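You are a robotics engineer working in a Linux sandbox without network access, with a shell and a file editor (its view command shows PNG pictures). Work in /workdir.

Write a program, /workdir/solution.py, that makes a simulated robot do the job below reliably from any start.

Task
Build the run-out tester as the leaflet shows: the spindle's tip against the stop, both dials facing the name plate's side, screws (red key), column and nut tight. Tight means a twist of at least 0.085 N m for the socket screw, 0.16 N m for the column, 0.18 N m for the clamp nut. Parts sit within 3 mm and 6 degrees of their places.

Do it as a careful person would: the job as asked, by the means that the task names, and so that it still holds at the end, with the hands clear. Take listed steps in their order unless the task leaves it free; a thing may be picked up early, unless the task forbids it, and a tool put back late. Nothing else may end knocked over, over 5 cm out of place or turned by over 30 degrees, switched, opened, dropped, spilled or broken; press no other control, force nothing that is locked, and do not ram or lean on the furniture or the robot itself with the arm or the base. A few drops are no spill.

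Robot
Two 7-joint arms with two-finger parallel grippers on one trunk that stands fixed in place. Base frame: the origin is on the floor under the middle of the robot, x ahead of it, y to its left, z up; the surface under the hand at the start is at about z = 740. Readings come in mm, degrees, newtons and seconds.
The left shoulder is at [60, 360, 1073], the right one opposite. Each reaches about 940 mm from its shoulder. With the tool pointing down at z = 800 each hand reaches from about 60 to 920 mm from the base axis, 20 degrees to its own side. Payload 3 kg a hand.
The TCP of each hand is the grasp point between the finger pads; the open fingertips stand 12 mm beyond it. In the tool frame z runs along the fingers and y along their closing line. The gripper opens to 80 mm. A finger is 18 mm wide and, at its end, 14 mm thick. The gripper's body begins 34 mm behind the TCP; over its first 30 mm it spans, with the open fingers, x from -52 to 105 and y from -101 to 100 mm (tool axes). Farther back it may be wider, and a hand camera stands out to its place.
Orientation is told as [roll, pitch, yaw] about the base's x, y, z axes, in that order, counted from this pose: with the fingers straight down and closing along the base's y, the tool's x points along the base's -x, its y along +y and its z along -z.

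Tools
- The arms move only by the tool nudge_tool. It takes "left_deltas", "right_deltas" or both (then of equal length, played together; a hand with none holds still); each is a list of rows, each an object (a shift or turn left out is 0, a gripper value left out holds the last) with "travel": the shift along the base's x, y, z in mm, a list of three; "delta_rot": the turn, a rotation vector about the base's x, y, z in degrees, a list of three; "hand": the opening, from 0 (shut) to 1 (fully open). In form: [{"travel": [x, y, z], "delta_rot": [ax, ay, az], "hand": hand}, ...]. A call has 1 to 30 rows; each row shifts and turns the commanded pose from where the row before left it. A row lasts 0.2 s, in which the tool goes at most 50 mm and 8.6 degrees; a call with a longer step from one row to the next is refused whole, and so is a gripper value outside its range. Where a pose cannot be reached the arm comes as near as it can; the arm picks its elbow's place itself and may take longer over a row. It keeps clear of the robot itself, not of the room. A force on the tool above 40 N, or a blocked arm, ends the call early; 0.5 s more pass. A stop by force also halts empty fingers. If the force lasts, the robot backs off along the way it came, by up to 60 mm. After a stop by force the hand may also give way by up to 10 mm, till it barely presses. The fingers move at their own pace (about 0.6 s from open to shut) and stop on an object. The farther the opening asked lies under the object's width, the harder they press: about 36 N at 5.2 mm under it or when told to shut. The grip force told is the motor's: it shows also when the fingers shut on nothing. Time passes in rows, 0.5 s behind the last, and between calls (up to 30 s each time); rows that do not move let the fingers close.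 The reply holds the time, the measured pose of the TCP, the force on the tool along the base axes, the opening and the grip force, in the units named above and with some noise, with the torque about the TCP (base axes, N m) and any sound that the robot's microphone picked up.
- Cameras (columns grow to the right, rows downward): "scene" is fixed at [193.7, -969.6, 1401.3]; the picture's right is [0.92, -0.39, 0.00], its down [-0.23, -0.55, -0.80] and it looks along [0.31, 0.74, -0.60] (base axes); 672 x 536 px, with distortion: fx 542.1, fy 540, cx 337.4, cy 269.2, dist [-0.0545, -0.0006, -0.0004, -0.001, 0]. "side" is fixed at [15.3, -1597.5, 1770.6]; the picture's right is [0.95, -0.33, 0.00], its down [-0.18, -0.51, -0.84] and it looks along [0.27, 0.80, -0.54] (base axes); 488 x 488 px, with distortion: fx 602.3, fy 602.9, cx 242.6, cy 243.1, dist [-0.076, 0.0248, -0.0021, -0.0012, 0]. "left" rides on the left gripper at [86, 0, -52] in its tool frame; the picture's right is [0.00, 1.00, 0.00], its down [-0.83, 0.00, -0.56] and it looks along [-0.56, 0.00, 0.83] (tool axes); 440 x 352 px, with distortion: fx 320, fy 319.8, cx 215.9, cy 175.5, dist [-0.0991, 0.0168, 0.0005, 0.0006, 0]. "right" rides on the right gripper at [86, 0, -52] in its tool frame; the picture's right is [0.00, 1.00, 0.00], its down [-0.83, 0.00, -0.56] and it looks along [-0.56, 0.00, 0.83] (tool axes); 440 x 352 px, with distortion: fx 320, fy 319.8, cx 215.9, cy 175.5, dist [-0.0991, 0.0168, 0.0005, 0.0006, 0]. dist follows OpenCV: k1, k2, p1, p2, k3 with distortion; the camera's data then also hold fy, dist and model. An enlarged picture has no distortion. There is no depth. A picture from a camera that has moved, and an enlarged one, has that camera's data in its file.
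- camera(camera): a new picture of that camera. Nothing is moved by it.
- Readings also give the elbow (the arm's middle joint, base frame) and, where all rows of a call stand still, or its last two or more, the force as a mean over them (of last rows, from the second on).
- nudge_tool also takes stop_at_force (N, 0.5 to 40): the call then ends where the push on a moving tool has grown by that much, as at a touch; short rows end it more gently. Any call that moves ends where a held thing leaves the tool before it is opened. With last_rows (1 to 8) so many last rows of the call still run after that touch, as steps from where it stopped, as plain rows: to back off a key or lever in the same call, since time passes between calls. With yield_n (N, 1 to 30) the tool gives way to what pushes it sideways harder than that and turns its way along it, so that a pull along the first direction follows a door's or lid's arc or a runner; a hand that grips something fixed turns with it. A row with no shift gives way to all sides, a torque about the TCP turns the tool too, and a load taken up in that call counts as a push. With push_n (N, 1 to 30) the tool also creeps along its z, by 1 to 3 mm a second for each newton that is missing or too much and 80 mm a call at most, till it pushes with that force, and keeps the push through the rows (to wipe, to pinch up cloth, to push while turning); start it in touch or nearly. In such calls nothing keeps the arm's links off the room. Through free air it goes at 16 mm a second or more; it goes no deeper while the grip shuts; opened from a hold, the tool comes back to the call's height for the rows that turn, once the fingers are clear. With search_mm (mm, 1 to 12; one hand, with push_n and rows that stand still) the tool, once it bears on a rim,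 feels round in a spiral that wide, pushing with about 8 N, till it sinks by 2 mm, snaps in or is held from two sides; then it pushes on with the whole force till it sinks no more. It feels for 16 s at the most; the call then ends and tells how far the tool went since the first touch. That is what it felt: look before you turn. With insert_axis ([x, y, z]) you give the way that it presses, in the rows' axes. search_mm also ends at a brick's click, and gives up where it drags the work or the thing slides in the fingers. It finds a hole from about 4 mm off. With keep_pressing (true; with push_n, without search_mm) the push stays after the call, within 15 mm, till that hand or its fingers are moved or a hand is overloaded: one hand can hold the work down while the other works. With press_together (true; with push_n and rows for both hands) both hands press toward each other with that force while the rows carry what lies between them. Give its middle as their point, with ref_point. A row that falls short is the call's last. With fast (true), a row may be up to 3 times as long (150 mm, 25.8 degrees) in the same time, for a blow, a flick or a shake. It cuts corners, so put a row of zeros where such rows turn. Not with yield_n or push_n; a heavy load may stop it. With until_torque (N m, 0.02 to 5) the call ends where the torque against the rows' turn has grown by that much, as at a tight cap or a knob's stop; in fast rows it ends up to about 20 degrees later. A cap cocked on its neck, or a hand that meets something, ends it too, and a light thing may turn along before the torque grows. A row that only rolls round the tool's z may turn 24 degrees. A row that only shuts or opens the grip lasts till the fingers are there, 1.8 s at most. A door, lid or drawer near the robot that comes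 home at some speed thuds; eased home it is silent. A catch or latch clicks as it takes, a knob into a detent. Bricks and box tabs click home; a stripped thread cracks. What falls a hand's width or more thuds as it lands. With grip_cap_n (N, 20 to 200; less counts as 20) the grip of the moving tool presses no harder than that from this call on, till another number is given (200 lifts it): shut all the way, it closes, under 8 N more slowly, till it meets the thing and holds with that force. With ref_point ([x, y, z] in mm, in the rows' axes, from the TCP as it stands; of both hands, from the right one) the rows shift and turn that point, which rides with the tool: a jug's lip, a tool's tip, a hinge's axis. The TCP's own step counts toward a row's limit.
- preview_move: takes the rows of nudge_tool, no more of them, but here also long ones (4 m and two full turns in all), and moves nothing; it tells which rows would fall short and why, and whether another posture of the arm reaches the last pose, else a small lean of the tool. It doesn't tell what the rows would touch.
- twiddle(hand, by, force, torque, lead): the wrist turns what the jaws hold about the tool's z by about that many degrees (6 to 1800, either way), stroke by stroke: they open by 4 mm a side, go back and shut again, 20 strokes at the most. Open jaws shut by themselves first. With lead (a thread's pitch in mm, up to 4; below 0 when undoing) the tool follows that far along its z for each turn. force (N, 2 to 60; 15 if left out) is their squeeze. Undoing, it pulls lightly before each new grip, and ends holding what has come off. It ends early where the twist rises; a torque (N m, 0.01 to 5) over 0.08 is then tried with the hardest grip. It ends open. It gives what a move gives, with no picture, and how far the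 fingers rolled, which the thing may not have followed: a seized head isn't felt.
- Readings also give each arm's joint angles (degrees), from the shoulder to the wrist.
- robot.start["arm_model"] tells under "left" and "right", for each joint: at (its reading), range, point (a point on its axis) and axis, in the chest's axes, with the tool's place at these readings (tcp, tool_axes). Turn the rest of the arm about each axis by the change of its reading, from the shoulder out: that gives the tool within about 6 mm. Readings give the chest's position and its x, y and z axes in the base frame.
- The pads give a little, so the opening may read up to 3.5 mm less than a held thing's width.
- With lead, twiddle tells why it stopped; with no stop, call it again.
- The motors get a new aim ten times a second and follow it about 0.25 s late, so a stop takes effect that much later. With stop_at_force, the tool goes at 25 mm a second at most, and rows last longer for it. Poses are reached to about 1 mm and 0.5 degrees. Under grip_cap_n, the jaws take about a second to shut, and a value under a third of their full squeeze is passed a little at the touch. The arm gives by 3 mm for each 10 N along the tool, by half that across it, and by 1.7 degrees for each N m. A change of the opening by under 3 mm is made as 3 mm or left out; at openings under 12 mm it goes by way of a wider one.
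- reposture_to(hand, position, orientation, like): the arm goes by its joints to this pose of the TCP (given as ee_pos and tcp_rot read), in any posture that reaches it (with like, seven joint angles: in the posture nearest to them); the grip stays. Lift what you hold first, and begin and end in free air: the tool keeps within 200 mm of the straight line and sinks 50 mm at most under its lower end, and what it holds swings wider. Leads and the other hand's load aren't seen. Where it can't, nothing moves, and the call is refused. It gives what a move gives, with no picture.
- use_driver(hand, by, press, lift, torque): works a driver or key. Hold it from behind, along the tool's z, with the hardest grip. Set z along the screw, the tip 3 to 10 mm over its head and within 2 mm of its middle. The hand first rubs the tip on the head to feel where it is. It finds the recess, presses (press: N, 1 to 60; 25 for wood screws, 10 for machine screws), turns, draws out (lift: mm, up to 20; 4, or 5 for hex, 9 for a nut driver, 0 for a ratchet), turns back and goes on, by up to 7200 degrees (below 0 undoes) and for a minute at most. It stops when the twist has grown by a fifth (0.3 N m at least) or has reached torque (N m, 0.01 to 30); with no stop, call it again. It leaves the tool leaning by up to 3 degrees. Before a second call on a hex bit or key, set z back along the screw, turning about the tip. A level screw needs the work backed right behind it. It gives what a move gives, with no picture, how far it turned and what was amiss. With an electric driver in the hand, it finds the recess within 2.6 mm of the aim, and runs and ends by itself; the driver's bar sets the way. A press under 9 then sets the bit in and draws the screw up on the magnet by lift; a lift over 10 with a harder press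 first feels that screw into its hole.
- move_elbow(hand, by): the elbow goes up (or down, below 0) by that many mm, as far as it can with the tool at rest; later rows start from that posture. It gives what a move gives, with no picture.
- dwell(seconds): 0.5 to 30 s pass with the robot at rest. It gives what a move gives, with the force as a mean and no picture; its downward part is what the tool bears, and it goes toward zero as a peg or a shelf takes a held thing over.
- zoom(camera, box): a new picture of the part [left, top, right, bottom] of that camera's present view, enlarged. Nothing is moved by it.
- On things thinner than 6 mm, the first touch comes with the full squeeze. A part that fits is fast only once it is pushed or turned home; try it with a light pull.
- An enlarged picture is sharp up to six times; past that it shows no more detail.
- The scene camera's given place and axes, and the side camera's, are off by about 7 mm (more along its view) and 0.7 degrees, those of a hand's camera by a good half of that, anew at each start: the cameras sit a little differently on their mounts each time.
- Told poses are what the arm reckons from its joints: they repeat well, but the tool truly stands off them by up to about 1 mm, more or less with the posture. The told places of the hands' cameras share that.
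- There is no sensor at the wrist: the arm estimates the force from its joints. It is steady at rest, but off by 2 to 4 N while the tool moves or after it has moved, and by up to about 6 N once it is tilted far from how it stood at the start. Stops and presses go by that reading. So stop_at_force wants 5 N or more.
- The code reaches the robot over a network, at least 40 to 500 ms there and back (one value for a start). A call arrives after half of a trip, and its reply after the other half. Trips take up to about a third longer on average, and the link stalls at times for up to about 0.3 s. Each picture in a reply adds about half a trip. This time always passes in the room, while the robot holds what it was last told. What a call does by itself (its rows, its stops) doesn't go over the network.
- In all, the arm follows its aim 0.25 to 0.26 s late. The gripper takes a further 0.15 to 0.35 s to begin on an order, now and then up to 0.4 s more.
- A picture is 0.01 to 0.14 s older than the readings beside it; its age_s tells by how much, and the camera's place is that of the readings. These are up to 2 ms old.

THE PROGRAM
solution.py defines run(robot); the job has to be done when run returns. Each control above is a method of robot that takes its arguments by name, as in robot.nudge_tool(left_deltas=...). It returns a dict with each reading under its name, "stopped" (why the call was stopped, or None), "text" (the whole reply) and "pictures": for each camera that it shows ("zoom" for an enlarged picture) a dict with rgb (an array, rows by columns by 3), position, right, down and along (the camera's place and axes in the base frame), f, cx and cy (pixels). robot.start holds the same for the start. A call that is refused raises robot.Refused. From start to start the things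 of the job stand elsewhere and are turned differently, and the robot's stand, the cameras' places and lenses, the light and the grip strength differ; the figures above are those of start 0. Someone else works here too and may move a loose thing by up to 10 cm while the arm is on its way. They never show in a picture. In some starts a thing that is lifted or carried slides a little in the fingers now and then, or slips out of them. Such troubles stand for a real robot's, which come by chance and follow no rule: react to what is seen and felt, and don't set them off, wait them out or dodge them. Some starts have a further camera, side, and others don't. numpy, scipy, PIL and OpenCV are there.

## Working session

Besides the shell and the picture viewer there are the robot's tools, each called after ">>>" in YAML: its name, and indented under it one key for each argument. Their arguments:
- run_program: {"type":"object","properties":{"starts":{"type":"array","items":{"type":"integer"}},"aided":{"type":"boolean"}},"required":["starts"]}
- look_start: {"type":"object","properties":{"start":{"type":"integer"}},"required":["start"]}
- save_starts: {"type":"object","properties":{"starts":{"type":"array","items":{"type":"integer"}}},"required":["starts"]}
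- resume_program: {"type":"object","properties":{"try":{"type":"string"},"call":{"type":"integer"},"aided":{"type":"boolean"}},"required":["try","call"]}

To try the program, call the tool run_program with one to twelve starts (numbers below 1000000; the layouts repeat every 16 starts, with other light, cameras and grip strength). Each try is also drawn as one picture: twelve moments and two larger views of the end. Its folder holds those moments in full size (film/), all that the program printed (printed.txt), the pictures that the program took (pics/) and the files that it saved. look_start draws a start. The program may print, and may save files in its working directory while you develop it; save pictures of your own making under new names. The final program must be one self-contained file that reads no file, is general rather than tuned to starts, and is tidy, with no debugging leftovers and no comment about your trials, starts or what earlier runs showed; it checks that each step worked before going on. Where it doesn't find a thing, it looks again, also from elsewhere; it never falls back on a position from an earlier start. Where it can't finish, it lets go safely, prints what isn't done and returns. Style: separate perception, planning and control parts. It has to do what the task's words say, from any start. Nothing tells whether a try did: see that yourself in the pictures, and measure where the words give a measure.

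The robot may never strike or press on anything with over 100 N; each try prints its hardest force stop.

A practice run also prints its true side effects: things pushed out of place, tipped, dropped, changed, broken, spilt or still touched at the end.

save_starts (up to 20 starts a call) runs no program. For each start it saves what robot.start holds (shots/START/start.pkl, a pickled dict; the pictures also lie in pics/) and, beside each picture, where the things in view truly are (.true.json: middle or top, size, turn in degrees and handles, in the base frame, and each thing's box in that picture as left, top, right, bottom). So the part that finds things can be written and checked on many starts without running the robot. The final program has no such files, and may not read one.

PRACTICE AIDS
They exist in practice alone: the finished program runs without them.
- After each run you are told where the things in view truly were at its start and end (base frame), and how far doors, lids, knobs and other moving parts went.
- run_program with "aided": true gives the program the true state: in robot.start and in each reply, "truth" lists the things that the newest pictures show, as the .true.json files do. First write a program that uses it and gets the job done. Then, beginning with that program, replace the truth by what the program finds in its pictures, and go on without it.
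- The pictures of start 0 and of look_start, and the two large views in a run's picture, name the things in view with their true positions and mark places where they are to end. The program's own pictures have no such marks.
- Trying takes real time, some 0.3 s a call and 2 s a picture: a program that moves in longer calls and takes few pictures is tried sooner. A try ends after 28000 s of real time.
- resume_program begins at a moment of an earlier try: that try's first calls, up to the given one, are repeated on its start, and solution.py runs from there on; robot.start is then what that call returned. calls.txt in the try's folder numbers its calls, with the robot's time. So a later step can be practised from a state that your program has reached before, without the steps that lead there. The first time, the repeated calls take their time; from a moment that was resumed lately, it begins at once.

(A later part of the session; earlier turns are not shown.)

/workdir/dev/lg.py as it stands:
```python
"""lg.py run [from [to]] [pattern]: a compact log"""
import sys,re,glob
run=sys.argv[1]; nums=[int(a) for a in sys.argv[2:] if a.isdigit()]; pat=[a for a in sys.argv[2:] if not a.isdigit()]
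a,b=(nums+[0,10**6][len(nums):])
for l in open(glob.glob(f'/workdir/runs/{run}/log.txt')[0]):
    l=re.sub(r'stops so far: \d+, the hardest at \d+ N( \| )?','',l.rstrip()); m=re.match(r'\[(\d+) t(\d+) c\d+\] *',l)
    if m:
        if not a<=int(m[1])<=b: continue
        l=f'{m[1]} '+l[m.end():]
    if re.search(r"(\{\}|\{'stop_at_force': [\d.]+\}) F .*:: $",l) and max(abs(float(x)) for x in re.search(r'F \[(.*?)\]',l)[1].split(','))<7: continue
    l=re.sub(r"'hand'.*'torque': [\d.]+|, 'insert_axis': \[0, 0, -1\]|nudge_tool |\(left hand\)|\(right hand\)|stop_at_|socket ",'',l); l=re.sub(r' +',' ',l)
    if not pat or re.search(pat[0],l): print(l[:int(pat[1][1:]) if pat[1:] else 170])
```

```bash
cd /workdir; ls runs | tail -15; wc -l src/*; python dev/lg.py 044_start133 0 99999 . x190 | grep -v "refit\|offset" | tail -60
```

```text
042_start112
042_start113
042_start116
042_start117
043_start105
044_start114
044_start115
044_start118
044_start119
044_start120
044_start122
044_start124
044_start125
044_start127
044_start133
    12 src/00_head.py
   311 src/10_geometry.py
   188 src/20_models.py
    78 src/25_leaflet.py
   220 src/30_view.py
   121 src/35_fit.py
   431 src/40_search.py
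    21 src/45_socket.py
   117 src/50_kinematics.py
   175 src/55_world.py
   464 src/60_grasps.py
   124 src/70_control.py
   159 src/75_motion.py
   528 src/80_looking.py
   159 src/85_handling.py
   158 src/88_fitting.py
   185 src/89_tightening.py
   191 src/90_task.py
  3642 total
1265 confirm clamp nut False 0.54 [ 260. -252. 758.] False
1270 confirm clamp nut False 0.54 [ 258. -139. 758.] False
1275 confirm clamp nut False 0.54 [ 234. -440. 758.] False
1288 confirm clamp nut False 0.54 [ 256. -331. 758.] False
1293 confirm clamp nut False 0.54 [ 251. -273. 758.] False
1304 confirm clamp nut False 0.54 [466. 6. 758.] False
1309 confirm clamp nut False 0.54 [255. -77. 758.] False
1321 confirm clamp nut False 0.54 [666. 118. 758.] False
1326 confirm clamp nut False 0.54 [259. 156. 758.] False
1331 confirm clamp nut False 0.54 [252. 88. 758.] False
1342 confirm clamp nut False 0.54 [647. 185. 758.] False
1349 confirm clamp nut False 0.54 [267. 308. 758.] False
1354 confirm clamp nut False 0.54 [230. 442. 758.] False
1365 confirm clamp nut False 0.54 [400. 111. 758.] False
1370 confirm clamp nut False 0.54 [263. 210. 758.] False
1383 confirm clamp nut False 0.54 [386. 67. 758.] False
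1388 confirm clamp nut False 0.54 [440. 154. 758.] False
1399 confirm clamp nut False 0.54 [484. 83. 758.] False
1404 confirm clamp nut False 0.54 [449. 23. 758.] False
1415 confirm clamp nut False 0.54 [229. 135. 758.] False
1422 confirm clamp nut False 0.54 [236. 264. 758.] False
1433 confirm clamp nut False 0.54 [266. 574. 758.] False
1438 confirm clamp nut False 0.54 [259. 496. 758.] False
1443 confirm clamp nut False 0.54 [252. 636. 758.] False
1454 confirm clamp nut False 0.32 None [262.8, 535.4, 756.7] z[0.18, -0.97, 0.17] yaw8
1459 confirm clamp nut False 0.32 [257. 594. 758.] False
1465 confirm clamp nut False 0.32 [241. -66. 758.] False
1477 confirm clamp nut False 0.39 None [242.3, 222.3, 756.5] z[0.51, 0.8, 0.31] yaw-33
1484 confirm clamp nut False 0.39 [690. 237. 758.] False
1490 confirm clamp nut False 0.39 [242. 278. 758.] False
1497 confirm clamp nut False 0.39 [254. 185. 758.] False
1508 confirm clamp nut False 0.39 [349. 680. 758.] False
1515 confirm clamp nut False 0.39 [264. 648. 758.] False
1515 ! put the clamp nut was not found
1518 shows end stop True 0.61
1524 shows spindle True 0.50
1527 shows washer True 0.73
1527 ===== put clamp nut 99min
1541 confirm clamp nut False 0.38 None [305.2, -379.4, 753.5] z[0.07, -0.55, 0.83] yaw80
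1546 confirm clamp nut False 0.38 [262. -15. 758.] False
1551 confirm clamp nut False 0.38 [477. -10. 758.] False
1556 confirm clamp nut False 0.38 [426. -23. 758.] False
1562 sweep [0.0202, 0.0064, 0.0055]
1568 confirm clamp nut False 0.38 [452. 44. 758.] False
1574 confirm clamp nut False 0.38 [ 524. -285. 758.] False
1579 confirm clamp nut False 0.38 [ 401. -172. 758.] False
1586 sweep [0.0866, 0.0748, 0.0154]
1591 confirm clamp nut False 0.38 [471. 116. 758.] False
1596 confirm clamp nut False 0.38 [843. 211. 758.] False
1601 confirm clamp nut False 0.38 [685. 213. 758.] False
1613 confirm clamp nut False 0.38 [261. -54. 758.] False
1618 confirm clamp nut False 0.38 [ 258. -161. 758.] False
1623 confirm clamp nut False 0.38 [443. -5. 758.] False
1636 confirm clamp nut False 0.56 None [305.5, -379.5, 753.6] z[0.03, -0.55, 0.84] yaw58
1641 confirm clamp nut False 0.56 [ 264. -328. 758.] False
1646 confirm clamp nut False 0.56 [ 234. -439. 758.] False
1657 confirm clamp nut False 0.56 [249. 14. 758.] False
1662 confirm clamp nut False 0.56 [262. -75. 758.] False
1667 confirm clamp nut False 0.56 [ 251. -268. 758.] False
1668 end MB 261 grip 31.8 base [424.2, 63.3, 762.1] z[0.0, -0.0, 1.0] yaw-58
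```

```bash
cd /workdir; cat src/80_looking.py
```

```text
# ======================================================================================
# Perception on the move: where the hands look from, and what they look for
# ======================================================================================

SURE = 0.45     # the least rating at which a part counts as seen from close by
SHOWN = 0.38    # the least edge score at which a part is taken to be just where it is expected
IN_PLACE = 0.25  # the least edge score at which the base or a board is taken to be where it was

# From where the left hand sees its half of the bench, and the right one mirrored: x, y, distance, pitch and yaw.
LOOKOUTS = ((520, 290, 520, 34, 0), (770, 300, 600, 2, 0), (520, 680, 600, 2, 90))

# How a part may have moved between the pads: along the tool's x and z, and about the closing line.
SLIDES = [*itertools.product((0, -5, 5), (0, 5), (0, -8, 8, -18, 18, -30, 30))]
FAR_SLIDES = [*itertools.product((0,), (10, 15, 20), (0, -10, 10)), *itertools.product((0,), (0,), (-42, 42, -55, 55))]


def camera_pose(point, distance, yaw, pitch):
    """The tool pose at which its camera looks at a point; at pitch 34 it looks straight down."""
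    R = tool_rotation(yaw, pitch)
    return pose(point - R @ apply(CAMERA_IN_TOOL, distance * Z), R)


def ball(centre, radius):
    return centre + radius * directions(24)


class Eyes:
    """Keeps the world up to date by the hands' cameras."""

    def __init__(self, rig, world, mover):
        self.rig, self.world, self.mover = rig, world, mover
        self.strays = []            # the base and the boards, if they have been seen to have left their places
        self.doubts = Counter()     # how often a doubtful sighting of a part has been acted on
        self.alarms = []            # things that were not seen where they were expected, with that pose and the eye
        self.misses = []            # the parts that the fingers have shut on in vain, with their poses then
        self.first_views, self.first_places = [], []        # the bench and the parts as they were at the start

    def view(self, arm, points=None):
        """A picture by an arm's camera; with points, enlarged to hold just them."""
        if points is None:
            picture = self.rig.call("camera", camera=arm.side)["pictures"][arm.side]
        else:
            lens = self.rig.robot.start["pictures"][arm.side]
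            size = np.array(np.shape(lens["rgb"])[1::-1])
            q = apply(inverse(arm.T @ CAMERA_IN_TOOL @ arm.camera.mount), points)
            pixels = np.clip(q[:, :2] / np.maximum(q[:, 2:], 20) * lens["f"] + (lens["cx"], lens["cy"]), 0, size)
            half = size / 2 * np.clip(((np.ptp(pixels, axis=0) + 10) / size).max(), 1 / 6, 1)
            middle = np.clip((pixels.min(0) + pixels.max(0)) / 2, half, size - half)
            box = np.rint([*(middle - half), *(middle + half)]).astype(int).tolist()
            picture = self.rig.call("zoom", camera=arm.side, box=box)["pictures"]["zoom"]
        return View(picture, arm.camera, [arm.hand, self.rig.other(arm).hand])

    def arm_for(self, point):
        """The arm that is to look at a point: an empty one on that side. The other gets out of its way."""
        arm = min(self.rig.arms, key=lambda each: 1000 * bool(each.load) + abs(point[1] - 300 * each.sign)
                  + 0.25 * np.linalg.norm(each.T[:3, 3] - point))
        self.mover.park(self.rig.other(arm))
        return arm

    def go_and_see(self, arm, points, distance, earlier=(), but=(), pitches=(0, 17, -20, -35)):
        """Takes the camera to where it sees most of some points, and from another side than the earlier views."""
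        centre, room, options = points.mean(0), self.mover.room(arm), []
        things = [thing for thing in self.world.things(*but) if np.linalg.norm(thing.centre - centre) < thing.shape.radius + 200]
        for yaw, pitch, far in itertools.product(range(0, 360, 30), pitches, (1, 1.3)):
            T = camera_pose(centre, far * distance, yaw, pitch)
            if arm.chain.cramped(T):
                continue
            eye = apply(T, CAMERA_IN_TOOL[:3, 3])
            hidden = np.any([thing.shape.hides(apply(inverse(thing.T), points), apply(inverse(thing.T), eye), 1.0)
                             for thing in things], axis=0)
            novelty = min([angle_between(eye - centre, view.eye - centre) for view in earlier] + [50])
            options.append((3 * np.mean(hidden) - novelty / 25 + gap(arm.T, T)[1] / 220 + 2 * far - min(pitch, 0) / 25, T))
        tried = []
        for cost, T in sorted(options, key=lambda option: option[0]):
            if len(tried) < 6 and self.mover.clearance(room, arm, T) >= BERTH:
                q = room.posture(arm.chain, T)
                tried += [] if q is None else [(cost + arm.chain.strain(q), T)]
        for _, T in sorted(tried, key=lambda option: option[0]):
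            with contextlib.suppress(Failure):
                return self.mover.travel(arm, T)
        raise Failure("a place cannot be looked at")

    def views_of(self, arm, points, distance, count):
        views = []
        for _ in range(count):
            self.go_and_see(arm, points, distance, views)
            views.append(self.view(arm))
        return views

    def overview(self, arm, point, distance, pitch=34, yaw=0):
        """A wide picture of a point, as nearly from above, or at that pitch, as the arm's reach allows."""
        goals = [camera_pose(np.array(point, float), distance, yaw, pitch - less) for less in (0, 10, 20, 30)]
        easy = [T for T in goals if any(arm.chain.strain(arm.chain.postures(T)[:1]) < 1)]
        self.mover.travel(arm, (easy + goals[-1:])[0])
        return self.view(arm)

    def look_out(self, arm, x, y, distance, pitch, yaw):
        return self.overview(arm, (x, y * arm.sign, TABLE_Z), distance, pitch, yaw * arm.sign)

    # ---- the first look round

    def survey(self):
        """Finds the boards, the base and the things behind them, and learns how the cameras sit."""
        world, arms = self.world, self.rig.arms
        self.first_views = [self.look_out(arm, *lookout) for lookout in LOOKOUTS for arm in arms]
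        for arm in arms:
            own = [view for view in self.first_views if view.camera is arm.camera]
            arm.camera.balance(own[0].rgb)
            find_mount(own)
        views = self.first_views[:4]
        self.find_boards(views)
        self.find_scenery(views)
        self.find_base(views)
        close = []
        for board in world.boards:
            arm = self.arm_for(board.centre)
            close.append([self.overview(arm, board.T[:3, 3], 420)])
            for _ in range(2):
                self.go_and_see(arm, apply(board.T, rectangle((-80, 80), (-80, 80), 60)), 380, close[-1], pitches=(6,))
                close[-1].append(self.view(arm))
        for arm in arms[::1 if arm is arms[0] else -1]:
            self.mover.park(self.rig.other(arm))
            views += self.views_of(arm, apply(world.base.T, rectangle((-80, 80), (-60, 60), 1)), 260, 3)
        self.calibrate(views + close[0] + close[1])
        for board in world.boards:
            missing = [part for part in world.parts if HOME[part.kind] is board.kind]
            near = lambda points: world.on_bench(points) & (board.shape.distance(apply(inverse(board.T), points)) < 110)
            self.find(missing, min(close, key=lambda three: np.linalg.norm(three[0].eye - board.centre)), near)
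        self.first_places = [Thing(part.kind, part.T) for part in world.known()]

    def find_boards(self, views):
        for x in (400, 640, None):
            boards = []
            for _ in range(2):
                boards += filter(None, [find_fixture(VEE_BOARD, views, BOARD_Z, np.arange(0, 180, 2.5), boards)])
            if len(boards) == 2:
                self.world.boards = boards
                return
            if x:
                views += [self.overview(arm, (x, 260 * arm.sign, TABLE_Z), 560) for arm in self.rig.arms]
        raise Failure("the boards with the parts were not found")

    def find_scenery(self, views):
        boards = self.world.boards
        leaflet = find_fixture(LEAFLET, views, TABLE_Z, np.arange(-125, -54, 2.5), boards)
        cloth = find_cloth(views, min(board.centre[0] for board in boards) + 60)
        self.world.scenery = list(filter(None, (leaflet, cloth)))

    def find_base(self, views):
        between = np.mean([board.T[:3, 3] for board in self.world.boards], axis=0)
        for shift in ((0, 0, 0), (80, 0, 0), (-80, 0, 0), (0, 150, 0), (0, -150, 0)):
            views.append(self.overview(self.arm_for(between + shift), between + shift, 480))
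            base = find_fixture(BASE, views[-1:], BASE_Z, np.arange(0, 180, 3), self.world.boards)
            if base and base.score > 1.3 and views[-1].inside(views[-1].project(base.T[:3, 3]), 70):
                self.world.base.T = base.T
                return
        raise Failure("the base was not found")

    def calibrate(self, views):
        """Fits the base, the boards and the cameras' mounts to all views together."""
        world = self.world
        for reaches in ((10, 7, 5, 4, 3), (4, 3, 2, 1.5, 1.2)):
            things = [world.base] + world.boards
            priors = [lying_flat(levelled(thing)) for thing in things]
            fit(things, views, reaches, things, priors, [arm.camera for arm in self.rig.arms], stride=2)
            world.base.T = identify([world.base], [BASE], views)[0].T
            world.boards = identify(world.boards, [VEE_BOARD, GAUGE_BOARD], views)
            self.track(views)
            self.strays = []
        for thing in world.scenery:
            if thing.kind is LEAFLET:
                fit([thing], views, (10, 6, 4, 2), world.things(), [lying_flat(thing.T)])

    # ---- loose parts

    def evidence(self, views, *but):
        fixtures = [thing for thing in self.world.fixtures if thing.kind.colour != SOFT]
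        return Evidence(views, fixtures, self.world.known(*but))

    def find(self, missing, views, allowed):
        evidence = self.evidence(views)
        evidence.find(missing, allowed, self.world.holders)
        for part in missing:
            if part.T is not None:
                self.world.set_down(part)
        return evidence

    def confirm(self, part, point=None, follow=True):
        """Looks closely at a part, or for it at a point; tells whether it is there. Its neighbours are fitted too.

        A part that turns up at the edge of the pictures is followed and looked at once more."""
        world, kind = self.world, part.kind
        point = part.centre if point is None else point
        arm, views = self.arm_for(point), []
        target = ball(point, 0.4 * kind.shape.radius) if part.T is None else apply(part.T, some(kind.shape.spots[0], 40))
        for count in (2, 3):
            while len(views) < count:
                self.go_and_see(arm, target, 210 + 0.4 * kind.shape.radius, views, (part,))
                if not views:
                    self.track([self.view(arm)])
                views.append(self.view(arm, ball(point, kind.shape.radius + 22)))
            evidence = self.evidence(views, part)
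            rated = [] if part.T is None else [evidence.polish(kind, *evidence.settle(kind, part.T))]
            holders = [T for T in world.holders(kind) if np.linalg.norm(apply(T, kind.shape.centre) - point) < 15]
            rated += [(score + 0.15, T) for score, T in (evidence.settle(kind, T, True, PLAY_IN_HOLDER) for T in holders)]
            if not rated or rated[0][0] < SURE + 0.15:
                near = lambda points: np.linalg.norm(points - point, axis=1) < kind.shape.radius + 25
                rated += evidence.search(kind, near, most=2)
                rated += [] if part.T is None else [evidence.polish(kind, *evidence.settle_lying(kind, part.T))]
            score, T = max(rated, key=lambda entry: entry[0], default=(0, None))
            if score > SURE + 0.1 or score < FOUND - 0.1:
                break
        if score < SURE - 0.1:
            return False
        part.T, part.score = T, score
        if follow and np.linalg.norm(part.centre - point) > 20:
            return self.confirm(part, follow=False)
        near = [other for other in world.loose() if other.T is not None and other is not self.rig.other(arm).load
                and np.linalg.norm(other.centre - point) < kind.shape.radius + other.shape.radius + 15]
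        fit(near, views, (2, 1.2, 0.8), world.things(),
            [Prior(other.T, *(PLAY_IN_HOLDER if world.in_holder(other) else ((1.5,) * 3, (3,) * 3))) for other in near])
        for other in near:
            world.set_down(other)
        return True

    def locate(self, part):
        """Makes sure where a part is; if it is not where it was, searches round there and then everywhere."""
        world, doubtful, looked_at = self.world, [], []
        sure = SURE + 0.13 * (part.kind in (SCREW, KEY))        # any dark gap looks somewhat like their shanks

        def seen(point=None):
            if self.confirm(part, point):
                score = part.score - 0.2 * sum(other is part and unlike(part.kind, T, part.T)[0] < 4 for other, T in self.misses)
                if score >= sure:
                    return True
                doubtful.append((score, part.T))
            part.T = None
            return False

        def any_seen(points):
            for point in points:
                if all(np.linalg.norm(point - other) > 15 for other in looked_at):
                    looked_at.append(point)
                    with contextlib.suppress(Failure):
                        if seen(point):
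                            return True
            return False

        spots = [] if part.T is None else [(np.array([*part.centre[:2], BOARD_Z]), 340)]
        if part.T is not None and seen():
            return
        self.find_strays()
        fixtures = sorted(world.boards + [world.base], key=lambda thing: (thing.kind is not HOME[part.kind], thing.kind is not BASE))
        corners = [[(p, 270) for p in apply(thing.T, rectangle((-95, 95), (-100, 100), 0))] for thing in fixtures]
        spots += [(fixtures[0].T[:3, 3], 380), *corners[0], *((thing.T[:3, 3], 380) for thing in fixtures[1:]), *corners[1], *corners[2]]
        for count, (centre, distance) in enumerate(spots):
            if doubtful and count >= 2 + 4 * self.doubts[part]:
                break
            with contextlib.suppress(Failure):
                views = self.views_of(self.arm_for(centre), centre + rectangle((-60, 60), (-60, 60), 25), distance, 3)
                self.track(views)
                self.forget_moved(views)
                missing = [part] + [other for other in world.loose() if other.T is None and other is not part]
                evidence = self.find(missing, views, world.on_bench)
                if part.T is not None and seen() or any_seen(evidence.places(part.kind, world.on_bench, 3)):
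                    return
< truncated lines 267-270 >
...ise Failure(f"the {part.kind.name} was not found")
        part.score, part.T = max(doubtful, key=lambda rated: rated[0])
        self.doubts[part] += 1

    def new_places(self, kind, near):
        """Where something like a part of a kind has turned up since the start; first on the side of a point."""
        for arm in sorted(self.rig.arms, key=lambda each: -each.sign * near[1]):
            views, changes = [], []
            for lookout, before in zip(LOOKOUTS, (view for view in self.first_views if view.camera is arm.camera)):
                with contextlib.suppress(Failure):
                    self.mover.park(self.rig.other(arm))
                    views.append(self.look_out(arm, *lookout))
                    before.place()
                    changes.append(views[-1].changes(before, self.world.known() + self.first_places))
            evidence = self.evidence(views)
            evidence.heed(changes)
            yield from evidence.places(kind, self.world.in_reach, 3)

    def forget_moved(self, views):
        """Drops the poses of loose parts that these views would show but do not."""
        for part in self.world.loose():
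            if part.T is not None and all(part is not arm.load for arm in self.rig.arms):
                evidence = self.evidence(views, part)
                if evidence.rate(part)[1] > 1.5 and evidence.settle(part.kind, part.T, True)[0] < FOUND - 0.15:
                    part.T = None

    def alarm(self, thing, view):
        """Raises Failure, as a view does not show a thing; unless the thing has proved to be there after such a view."""
        proved = any(other is thing and unlike(thing.kind, T, thing.T)[0] < 4 and np.linalg.norm(eye - view.eye) < 40
                     for other, T, eye in self.alarms) and thing not in self.strays
        if not proved:
            self.alarms.append((thing, thing.T, view.eye))
            self.strays += [thing] * (thing not in self.strays + self.world.parts)
            raise Failure(f"the {thing.kind.name} is not where it was")

    def sight(self, arm, part):
        """Fits a part to one more look, from where the hand is about to take it.

        In the other hand it may have slid along that camera's line of sight; the two cameras together tell that."""
        giver, extent = self.rig.other(arm), ball(part.centre, part.shape.radius + 10)
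        views = [self.view(arm, extent)]

        def amiss():
            seen, others = Thing(part.kind, part.T), self.world.things(part)
            fit([seen], views, (4, 2.5, 1.5, 0.8), others, [Prior(part.T, (0.8,) * 3, (1.2,) * 3)])
            distance, angle = unlike(part.kind, seen.T, part.T)
            part.score, share = self.evidence(views, part).rate(seen, True)
            shown = (part.score > FOUND - 0.1 or edge_score(seen, views, others)[0] > SHOWN) and distance < 4 and angle < 8
            part.T = seen.T if shown and share > 0.25 else part.T
            return share > 0.25 and not shown

        if amiss():
            if giver.load is part:
                self.in_hand(giver, views + [self.view(giver, extent)], SHOWN - 0.18)
            if giver.load is not part or amiss():
                self.alarm(part, views[0])

    # ---- parts in the hand, and where they go

    def in_hand(self, arm, views=None, least=SHOWN - 0.08):
        """Fits the part that a hand holds; it may have slid or turned between the pads, a large one far."""
        part, others, axes = arm.load, self.world.things(arm.load), arm.T[:3, :3]
        views = views or [self.view(arm, ball(part.centre, part.shape.radius + 6))]

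        def attempt(hold, doubt=3):
            thing = Thing(part.kind, arm.T @ hold)
            prior = Prior(thing.T, (0.8 * doubt, 0.2, 0.6 * doubt), (0.3 * doubt, 1.5 * doubt, 0.3), axes, arm.T[:3, 3])
            fit([thing], views, (3, 2, 1.2, 0.7), others, [prior])
            score, share = edge_score(thing, views, others)
            moved = np.linalg.norm(apply(thing.T @ inverse(part.T), arm.T[:3, 3]) - arm.T[:3, 3])
            unlikely = 0.012 * min(moved, 6) + 0.002 * moved + 0.003 * np.clip(gap(thing.T, part.T)[1] - 3, 0, 25)
            return score * min(1.0, share / 0.3) - unlikely - 0.02 * doubt, thing.T

        best, large = lambda: max(rated, key=lambda entry: entry[0]), bool(part.shape.radius > 16)
        rated = [attempt(arm.first_hold, 1), attempt(arm.hold)]
        if best()[0] < SHOWN + 0.04:
            rated += [attempt(pose((dx, 0, dz), turn(Y, angle)) @ arm.hold) for dx, dz, angle in SLIDES + FAR_SLIDES * large]
        if best()[0] < SHOWN + 0.04 and large and abs(arm.hold[1, 2]) < 0.3:
            hold, steps = inverse(arm.T) @ best()[1], int(0.14 * part.shape.radius)
            rated += [attempt(hold @ pose(5 * step * Z)) for step in range(-steps, steps + 1) if step]
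        part.score, T = best()
        if part.score > least:
            arm.holds(part, T, anew=T is not rated[0][1])

    def refit(self, fixture, views, least=0.0):
        """Fits the base or a board to some views; a change of less than least (mm) is left out."""
        others = self.world.things(fixture)

        def attempt(reaches, doubt, shift=0):
            seen = Thing(fixture.kind, shifted(fixture.T, shift))
            prior = Prior(levelled(seen), (1.5 * doubt, 1.5 * doubt, 0.5), (0.15, 0.15, 0.6 * doubt))
            fit([seen], views, reaches, others, [prior])
            return edge_score(seen, views, others)[0] - 0.01 * doubt, seen.T

        wide = (10, 7, 4, 2.5, 1.5, 0.8)
        rated = [attempt(wide[2:], 1), attempt(wide, 5)]
        if max(score for score, _ in rated) < IN_PLACE + 0.05:
            rated += [attempt(wide[1:], 5, 14 * way) for way in (X, -X, Y, -Y)]
        fixture.score, T = max(rated, key=lambda entry: entry[0])
        if fixture.score < IN_PLACE:
            if edge_score(fixture, views, others)[1] > 0.2:
                self.alarm(fixture, views[0])
            return
        self.strays = [thing for thing in self.strays if thing is not fixture]
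        corners = fixture.shape.corners
        if np.linalg.norm(apply(T, corners) - apply(fixture.T, corners), axis=1).max() >= least:
            self.world.move(fixture, T)

    def track(self, views):
        """Follows the base and the boards, as far as some wide views show them."""
        for fixture in [self.world.base] + self.world.boards:
            showing = [view for view in views if edge_score(fixture, [view], self.world.things(fixture))[1] > 0.35]
            with contextlib.suppress(Failure):
                if showing:
                    self.refit(fixture, showing, least=4.0)

    def find_strays(self):
        for fixture in list(self.strays):
            with contextlib.suppress(Failure):
                self.find_again(fixture)

    def find_again(self, fixture):
        """Looks for the base or a board that is no longer where it was."""
        world, arm = self.world, self.arm_for(fixture.centre)
        others = [thing for thing in [world.base] + world.boards if thing is not fixture]
        views = [self.overview(arm, fixture.T[:3, 3], 480)]
        found = find_fixture(fixture.kind, views, fixture.T[2, 3], heading(fixture.T[:3, 0]) + np.arange(-60, 61, 3), others)
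        if found and np.linalg.norm(found.centre - fixture.centre) < 160:
            world.move(fixture, found.T)
        self.refit(fixture, self.views_of(arm, apply(fixture.T, rectangle((-80, 80), (-60, 60), 1)), 280, 2))

    def offset(self, things, views, point):
        """How far some built-in things stand off their places, near a point. The column and the rod have little play."""
        def attempt(reaches, doubt):
            seen = [Thing(thing.kind, thing.T) for thing in things]
            others = self.world.things(*things) + seen
            fit(seen, views, reaches, others, [Prior(thing.T, (0.8 * doubt, 0.8 * doubt, 0.3), (0.6, 0.6, 0.6 * doubt)) for thing in things])
            return np.mean([edge_score(thing, views, others)[0] for thing in seen]) - 0.02 * doubt, seen

        rated = [attempt((2, 1.2, 0.7), 1)] + ([] if things[0].kind in (COLUMN, ROD) else [attempt((5, 3, 2, 1.2, 0.7), 4)])
        seen = max(rated, key=lambda entry: entry[0])[1]
        shifts = [apply(new.T @ inverse(old.T), point) - point for new, old in zip(seen, things)]
        return np.mean(shifts, axis=0) * (1, 1, 0)

    def line_up(self, arm, fixture, goal, mates):
        """Looks at a held part and at its goal in a fixture's frame; returns the pose that the part is to take."""
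        part = arm.load
        mouth = part.shape.foot(part.T) - HOVER * Z
        views = [self.view(arm), self.view(arm, np.vstack([apply(part.T, part.shape.corners), ball(mouth, 22)]))]
        self.in_hand(arm, views)
        self.refit(fixture, views)
        G = shifted(fixture.T @ goal, self.offset(mates, views, mouth) if mates else 0)
        return pose(G[:3, 3], aligning(part.T[:3, 2], G[:3, 2]) @ part.T[:3, :3]) if part.kind.round else G

    def socket(self, arm, near):
        """Looks at the key's tip and at the socket under it; returns the sight line to the socket and the heading of a flat."""
        key, others = Thing(KEY, arm.load.T), self.world.things(arm.load)
        view = self.view(arm, ball((near + key.T[:3, 3]) / 2, 13))
        fit([key], [view], (3, 2, 1, 0.6), others, [Prior(key.T, (0.1,) * 3, (0.5, 3, 0.2), arm.T[:3, :3], arm.T[:3, 3])])
        arm.holds(arm.load, key.T)
        arm.load.score, middle, flat = socket_in(view, near)
        if arm.load.score < SOCKET_SEEN:
            raise Failure("the screw's socket is not to be seen")
        return (view.eye, middle - view.eye), flat

    def finds_at(self, part, fixture, poses, arm=None):
        """Tells that a part stands at one of some poses in a fixture's frame, unless it is seen not to.

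        An arm that has just let go of it looks first; in doubt it is looked at from up to three more sides.
        Without such an arm the part has been seen there before, and less will do. The spindle can lie askew
        and seem right from one side, so it takes two."""
        least, sides = SHOWN if arm else SHOWN - 0.08, 2 if part.kind is SPINDLE else 1

        def verdict(views):
            verdicts = []
            for T in poses:
                part.T = fixture.T @ T
                verdicts.append(self.shows(part, views, least))
                if verdicts[-1]:
                    return True
            part.T = fixture.T @ poses[0]
            return False if False in verdicts else None

        part.T = fixture.T @ poses[0]
        if arm and sides == 1 and verdict([self.view(arm, ball(part.centre, part.shape.radius + 8))]):
            return True
        arm, wide, close = self.arm_for(part.centre), [], []
        for _ in range(3):
            self.go_and_see(arm, apply(part.T, some(part.shape.spots[0], 20)), 210 + 0.4 * part.shape.radius, wide, (part,))
            wide.append(self.view(arm))
            close.append(self.view(arm, ball(part.centre, part.shape.radius + 12)))
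            self.refit(fixture, wide)
            if len(close) >= sides and verdict(close):
                return True
        return verdict(close) is None

    def shows(self, part, views, least):
        """Whether some views bear out a part's pose; None if they do not show that place."""
        seen, others = Thing(part.kind, part.T), self.world.things(part)
        fit([seen], views, (3, 2, 1.2), others, [Prior(part.T, (1.0,) * 3, (2.0,) * 3)])
        part.score, share = edge_score(seen, views, others)
        distance, angle = unlike(part.kind, seen.T, part.T)
        covered = self.notches_covered(part, views) if part.kind is SPINDLE else []
        if not all(covered):
            return False
        return None if share < 0.2 else bool(part.score > least - 0.065 * len(covered) and distance < 3 and angle < 6)

    def notches_covered(self, spindle, views):
        """For each vee block whose notch is in sight: whether the spindle hides its green."""
        greens = {}
        for view, x in itertools.product(views, POCKET_XS):
            points = apply(self.world.base.T, [(x + dx, VEE_Y + dy, SPINDLE_Z + 2) for dx in (-3, 0, 3) for dy in (-1.5, 0, 1.5)])
            seen = view.sees(points, self.world.things(spindle))
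            if seen.mean() >= 0.6:
                greens[x] = max(greens.get(x, 0), sample(view.colours()[..., GREEN], view.project(points[seen])[None]).mean())
        return [green < 0.3 for green in greens.values()]

    def slid_by(self, part):
        """Measures how far a built-in part stands off its pose along its own axis, by its far end."""
        end = apply(part.T, part.shape.corners[:, 2].max() * Z)
        arm = self.arm_for(end)
        self.go_and_see(arm, ball(end, 10), 200, but=(part,))
        views = [self.view(arm), self.view(arm, ball(end, 40))]
        self.refit(self.world.base, views)
        return self.offset([part], views, end) @ part.T[:3, 2]

    def skew(self, seat, arm=None):
        """Measures by how many degrees the clamped gauge arm is turned against the clock; with an arm, from where that is."""
        base, others, rated = self.world.base, self.world.things(seat.part), []
        if arm is None:
            arm = self.arm_for(seat.part.centre)
            self.go_and_see(arm, apply(seat.part.T, some(ARM.shape.spots[0], 30)), 240, but=(seat.part,))
        views = [self.view(arm)]
        self.refit(base, views)
        for angle in (-3, 0, 3):
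            seen = Thing(ARM, base.T @ seat.T @ spin(Z, angle))
            fit([seen], views, (2.5, 1.5, 1, 0.7), others, [Prior(seen.T, (0.4, 0.4, 0.6), (0.6, 0.6, 4), held=seen.T[:3, 3])])
            score, share = edge_score(seen, views, others)
            rated.append((score * min(1.0, share / 0.3), heading((inverse(base.T) @ seen.T)[:3, 0])))
        seat.part.score, angle = max(rated)
        if seat.part.score < SHOWN - 0.08:
            raise Failure("the gauge arm is not to be seen in its place")
        return angle

    def height_over(self, arm, seat):
        """Measures how far a threaded part stands above its seat."""
        part, base = seat.part, self.world.base
        views = [self.view(arm), self.view(arm, ball(part.centre, part.shape.radius + 12))]
        self.refit(base, views)
        rated, others = [], self.world.things(part)
        for height in np.arange(0, seat.thread.length + 2, 1.5):
            seen = Thing(part.kind, shifted(base.T @ seat.T, height * Z))
            fit([seen], views, (1.5, 1, 0.7), others, [Prior(seen.T, (0.2, 0.2, 1.5), (0.2,) * 3)])
            rated.append((edge_score(seen, views, others)[0], apply(inverse(base.T), seen.T[:3, 3])[2] - seat.T[2, 3]))
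        part.score, height = max(rated)
        if part.score < SHOWN - 0.05:
            raise Failure(f"the {part.kind.name} is not on its thread")
        part.T = base.T @ shifted(seat.T, max(height, 0) * Z)
        return max(height, 0.0)
```

```bash
cd /workdir; python dev/lg.py 044_start133 0 99999 "nut" x190 | grep -v "refit\|offset" | head -30; ls runs/044_start133; cat dev/rv.py | head -80
```

```text
776 ===== put clamp nut 60min
783 confirm clamp nut False 0.75 None [305.2, -379.9, 753.5] z[0.02, -0.54, 0.84] yaw29
796 confirm clamp nut False 0.76 None [305.6, -379.3, 753.5] z[0.05, -0.56, 0.83] yaw27
801 confirm clamp nut False 0.76 [ 260. -232. 758.] False
806 confirm clamp nut False 0.76 [ 252. -317. 758.] False
811 confirm clamp nut False 0.76 [ 256. -435. 758.] False
823 confirm clamp nut False 0.76 [453. 43. 758.] False
829 confirm clamp nut False 0.76 [ 524. -287. 758.] False
834 confirm clamp nut False 0.76 [ 401. -172. 758.] False
846 confirm clamp nut False 0.76 [472. 115. 758.] False
851 confirm clamp nut False 0.76 [796. 219. 758.] False
856 confirm clamp nut False 0.76 [844. 212. 758.] False
868 confirm clamp nut False 0.61 None [305.0, -379.5, 753.5] z[0.02, -0.54, 0.84] yaw96
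873 confirm clamp nut False 0.61 [461. 6. 758.] False
878 confirm clamp nut False 0.61 [ 264. -194. 758.] False
883 confirm clamp nut False 0.61 [ 272. -131. 758.] False
895 confirm clamp nut False 0.61 [479. 62. 758.] False
900 confirm clamp nut False 0.61 [263. -4. 758.] False
905 confirm clamp nut False 0.61 [417. -25. 758.] False
917 confirm clamp nut False 0.61 None [305.3, -379.4, 753.5] z[0.04, -0.55, 0.83] yaw108
922 confirm clamp nut False 0.61 [ 233. -439. 758.] False
929 confirm clamp nut False 0.61 [ 256. -294. 758.] False
940 confirm clamp nut False 0.61 [ 241. -264. 758.] False
945 confirm clamp nut False 0.61 [ 232. -401. 758.] False
956 confirm clamp nut False 0.61 [255. -75. 758.] False
968 confirm clamp nut False 0.61 [480. 99. 758.] False
973 confirm clamp nut False 0.61 [434. 96. 758.] False
984 confirm clamp nut False 0.61 [647. 183. 758.] False
989 confirm clamp nut False 0.61 [268. 309. 758.] False
994 confirm clamp nut False 0.61 [259. 350. 758.] False
calls.txt
film
film.png
first.pkl
log.txt
pics
printed.txt
solution.py
start.pkl
state_0.pkl
state_101.pkl
state_1154.pkl
state_1527.pkl
state_168.pkl
state_201.pkl
state_248.pkl
state_340.pkl
state_41.pkl
state_412.pkl
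state_425.pkl
state_456.pkl
state_483.pkl
state_515.pkl
state_525.pkl
state_560.pkl
state_645.pkl
state_690.pkl
state_70.pkl
state_714.pkl
state_748.pkl
state_776.pkl
views.pkl
"""Replay helpers for views.pkl of a run."""
import sys,time; sys.path.insert(0,'/workdir/dev'); from lib import *
S=load(); from sol import *
KINDS={k.name:k for k in PARTS+(BASE,VEE_BOARD,GAUGE_BOARD,LEAFLET)}
def records(run):
    out=[]; f=open(glob.glob(f'/workdir/runs/{run}/views.pkl')[0],'rb')
    while True:
        try: out.append(pickle.load(f))
        except EOFError: return out
def _thing(k,T): return Thing(KINDS[k] if isinstance(k,str) else Kind('rag',Shape(8,SOFT).solid(k),SOFT),T)
def world_of(d):
    th=[_thing(*t) for t in d['things']]; w=World(); n=len(w.parts); nb=d.get('nb',2)
    w.base,w.boards,w.scenery,w.parts=th[0],th[1:1+nb],th[1+nb:-n],th[-n:]; w.built=[w.parts[i] for i in d.get('built',[])]
    return w
def view_of(d,cam=None):
    c=cam or Camera(d.get('place',CAMERA_IN_TOOL[:3,3]))
    if not cam: c.mount,c.bench=d['mount'],d['bench']
    v=View({**d['pic'],'rgb':cv2.imdecode(d['pic']['rgb'],1)},c,[Thing(hand_kind(round(w)),T) for w,T in d['hands'][::1 if d['side']=='left' else -1]]); v.n=d['n']; v.side=d['side']
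    return v
def between(R,a,b): return [d for d in R if a<=d['n']<=b]
def evid(w,views,*but): return Evidence(views,[t for t in w.fixtures if t.kind.colour!=SOFT],w.known(*but))
def part(w,name,i=0): return [p for p in w.parts if p.kind.name.startswith(name)][i]
if __name__=='__main__':
    ims=[]
    for spec in sys.argv[1:]:   # run:a:b[:name[:i]]
        run,a,b,*nm=spec.split(':'); 
        for d in between(records(run),int(a),int(b)):
            w=world_of(d); v=view_of(d); th=[t for t in w.things() if t.kind.colour!=SOFT]
            if nm and nm[0]=='raw': im=v.rgb.copy()
            else: im=draw(v,[part(w,nm[0],int(nm[1]) if nm[1:] else 0)] if nm else th,1,th)
            cv2.putText(im,f"{run[-2:]}:{d['n']}",(3,14),0,0.5,(255,255,0)); ims.append(im)
    grid(ims,min(3,len(ims)) if len(ims)!=4 else 2)
```

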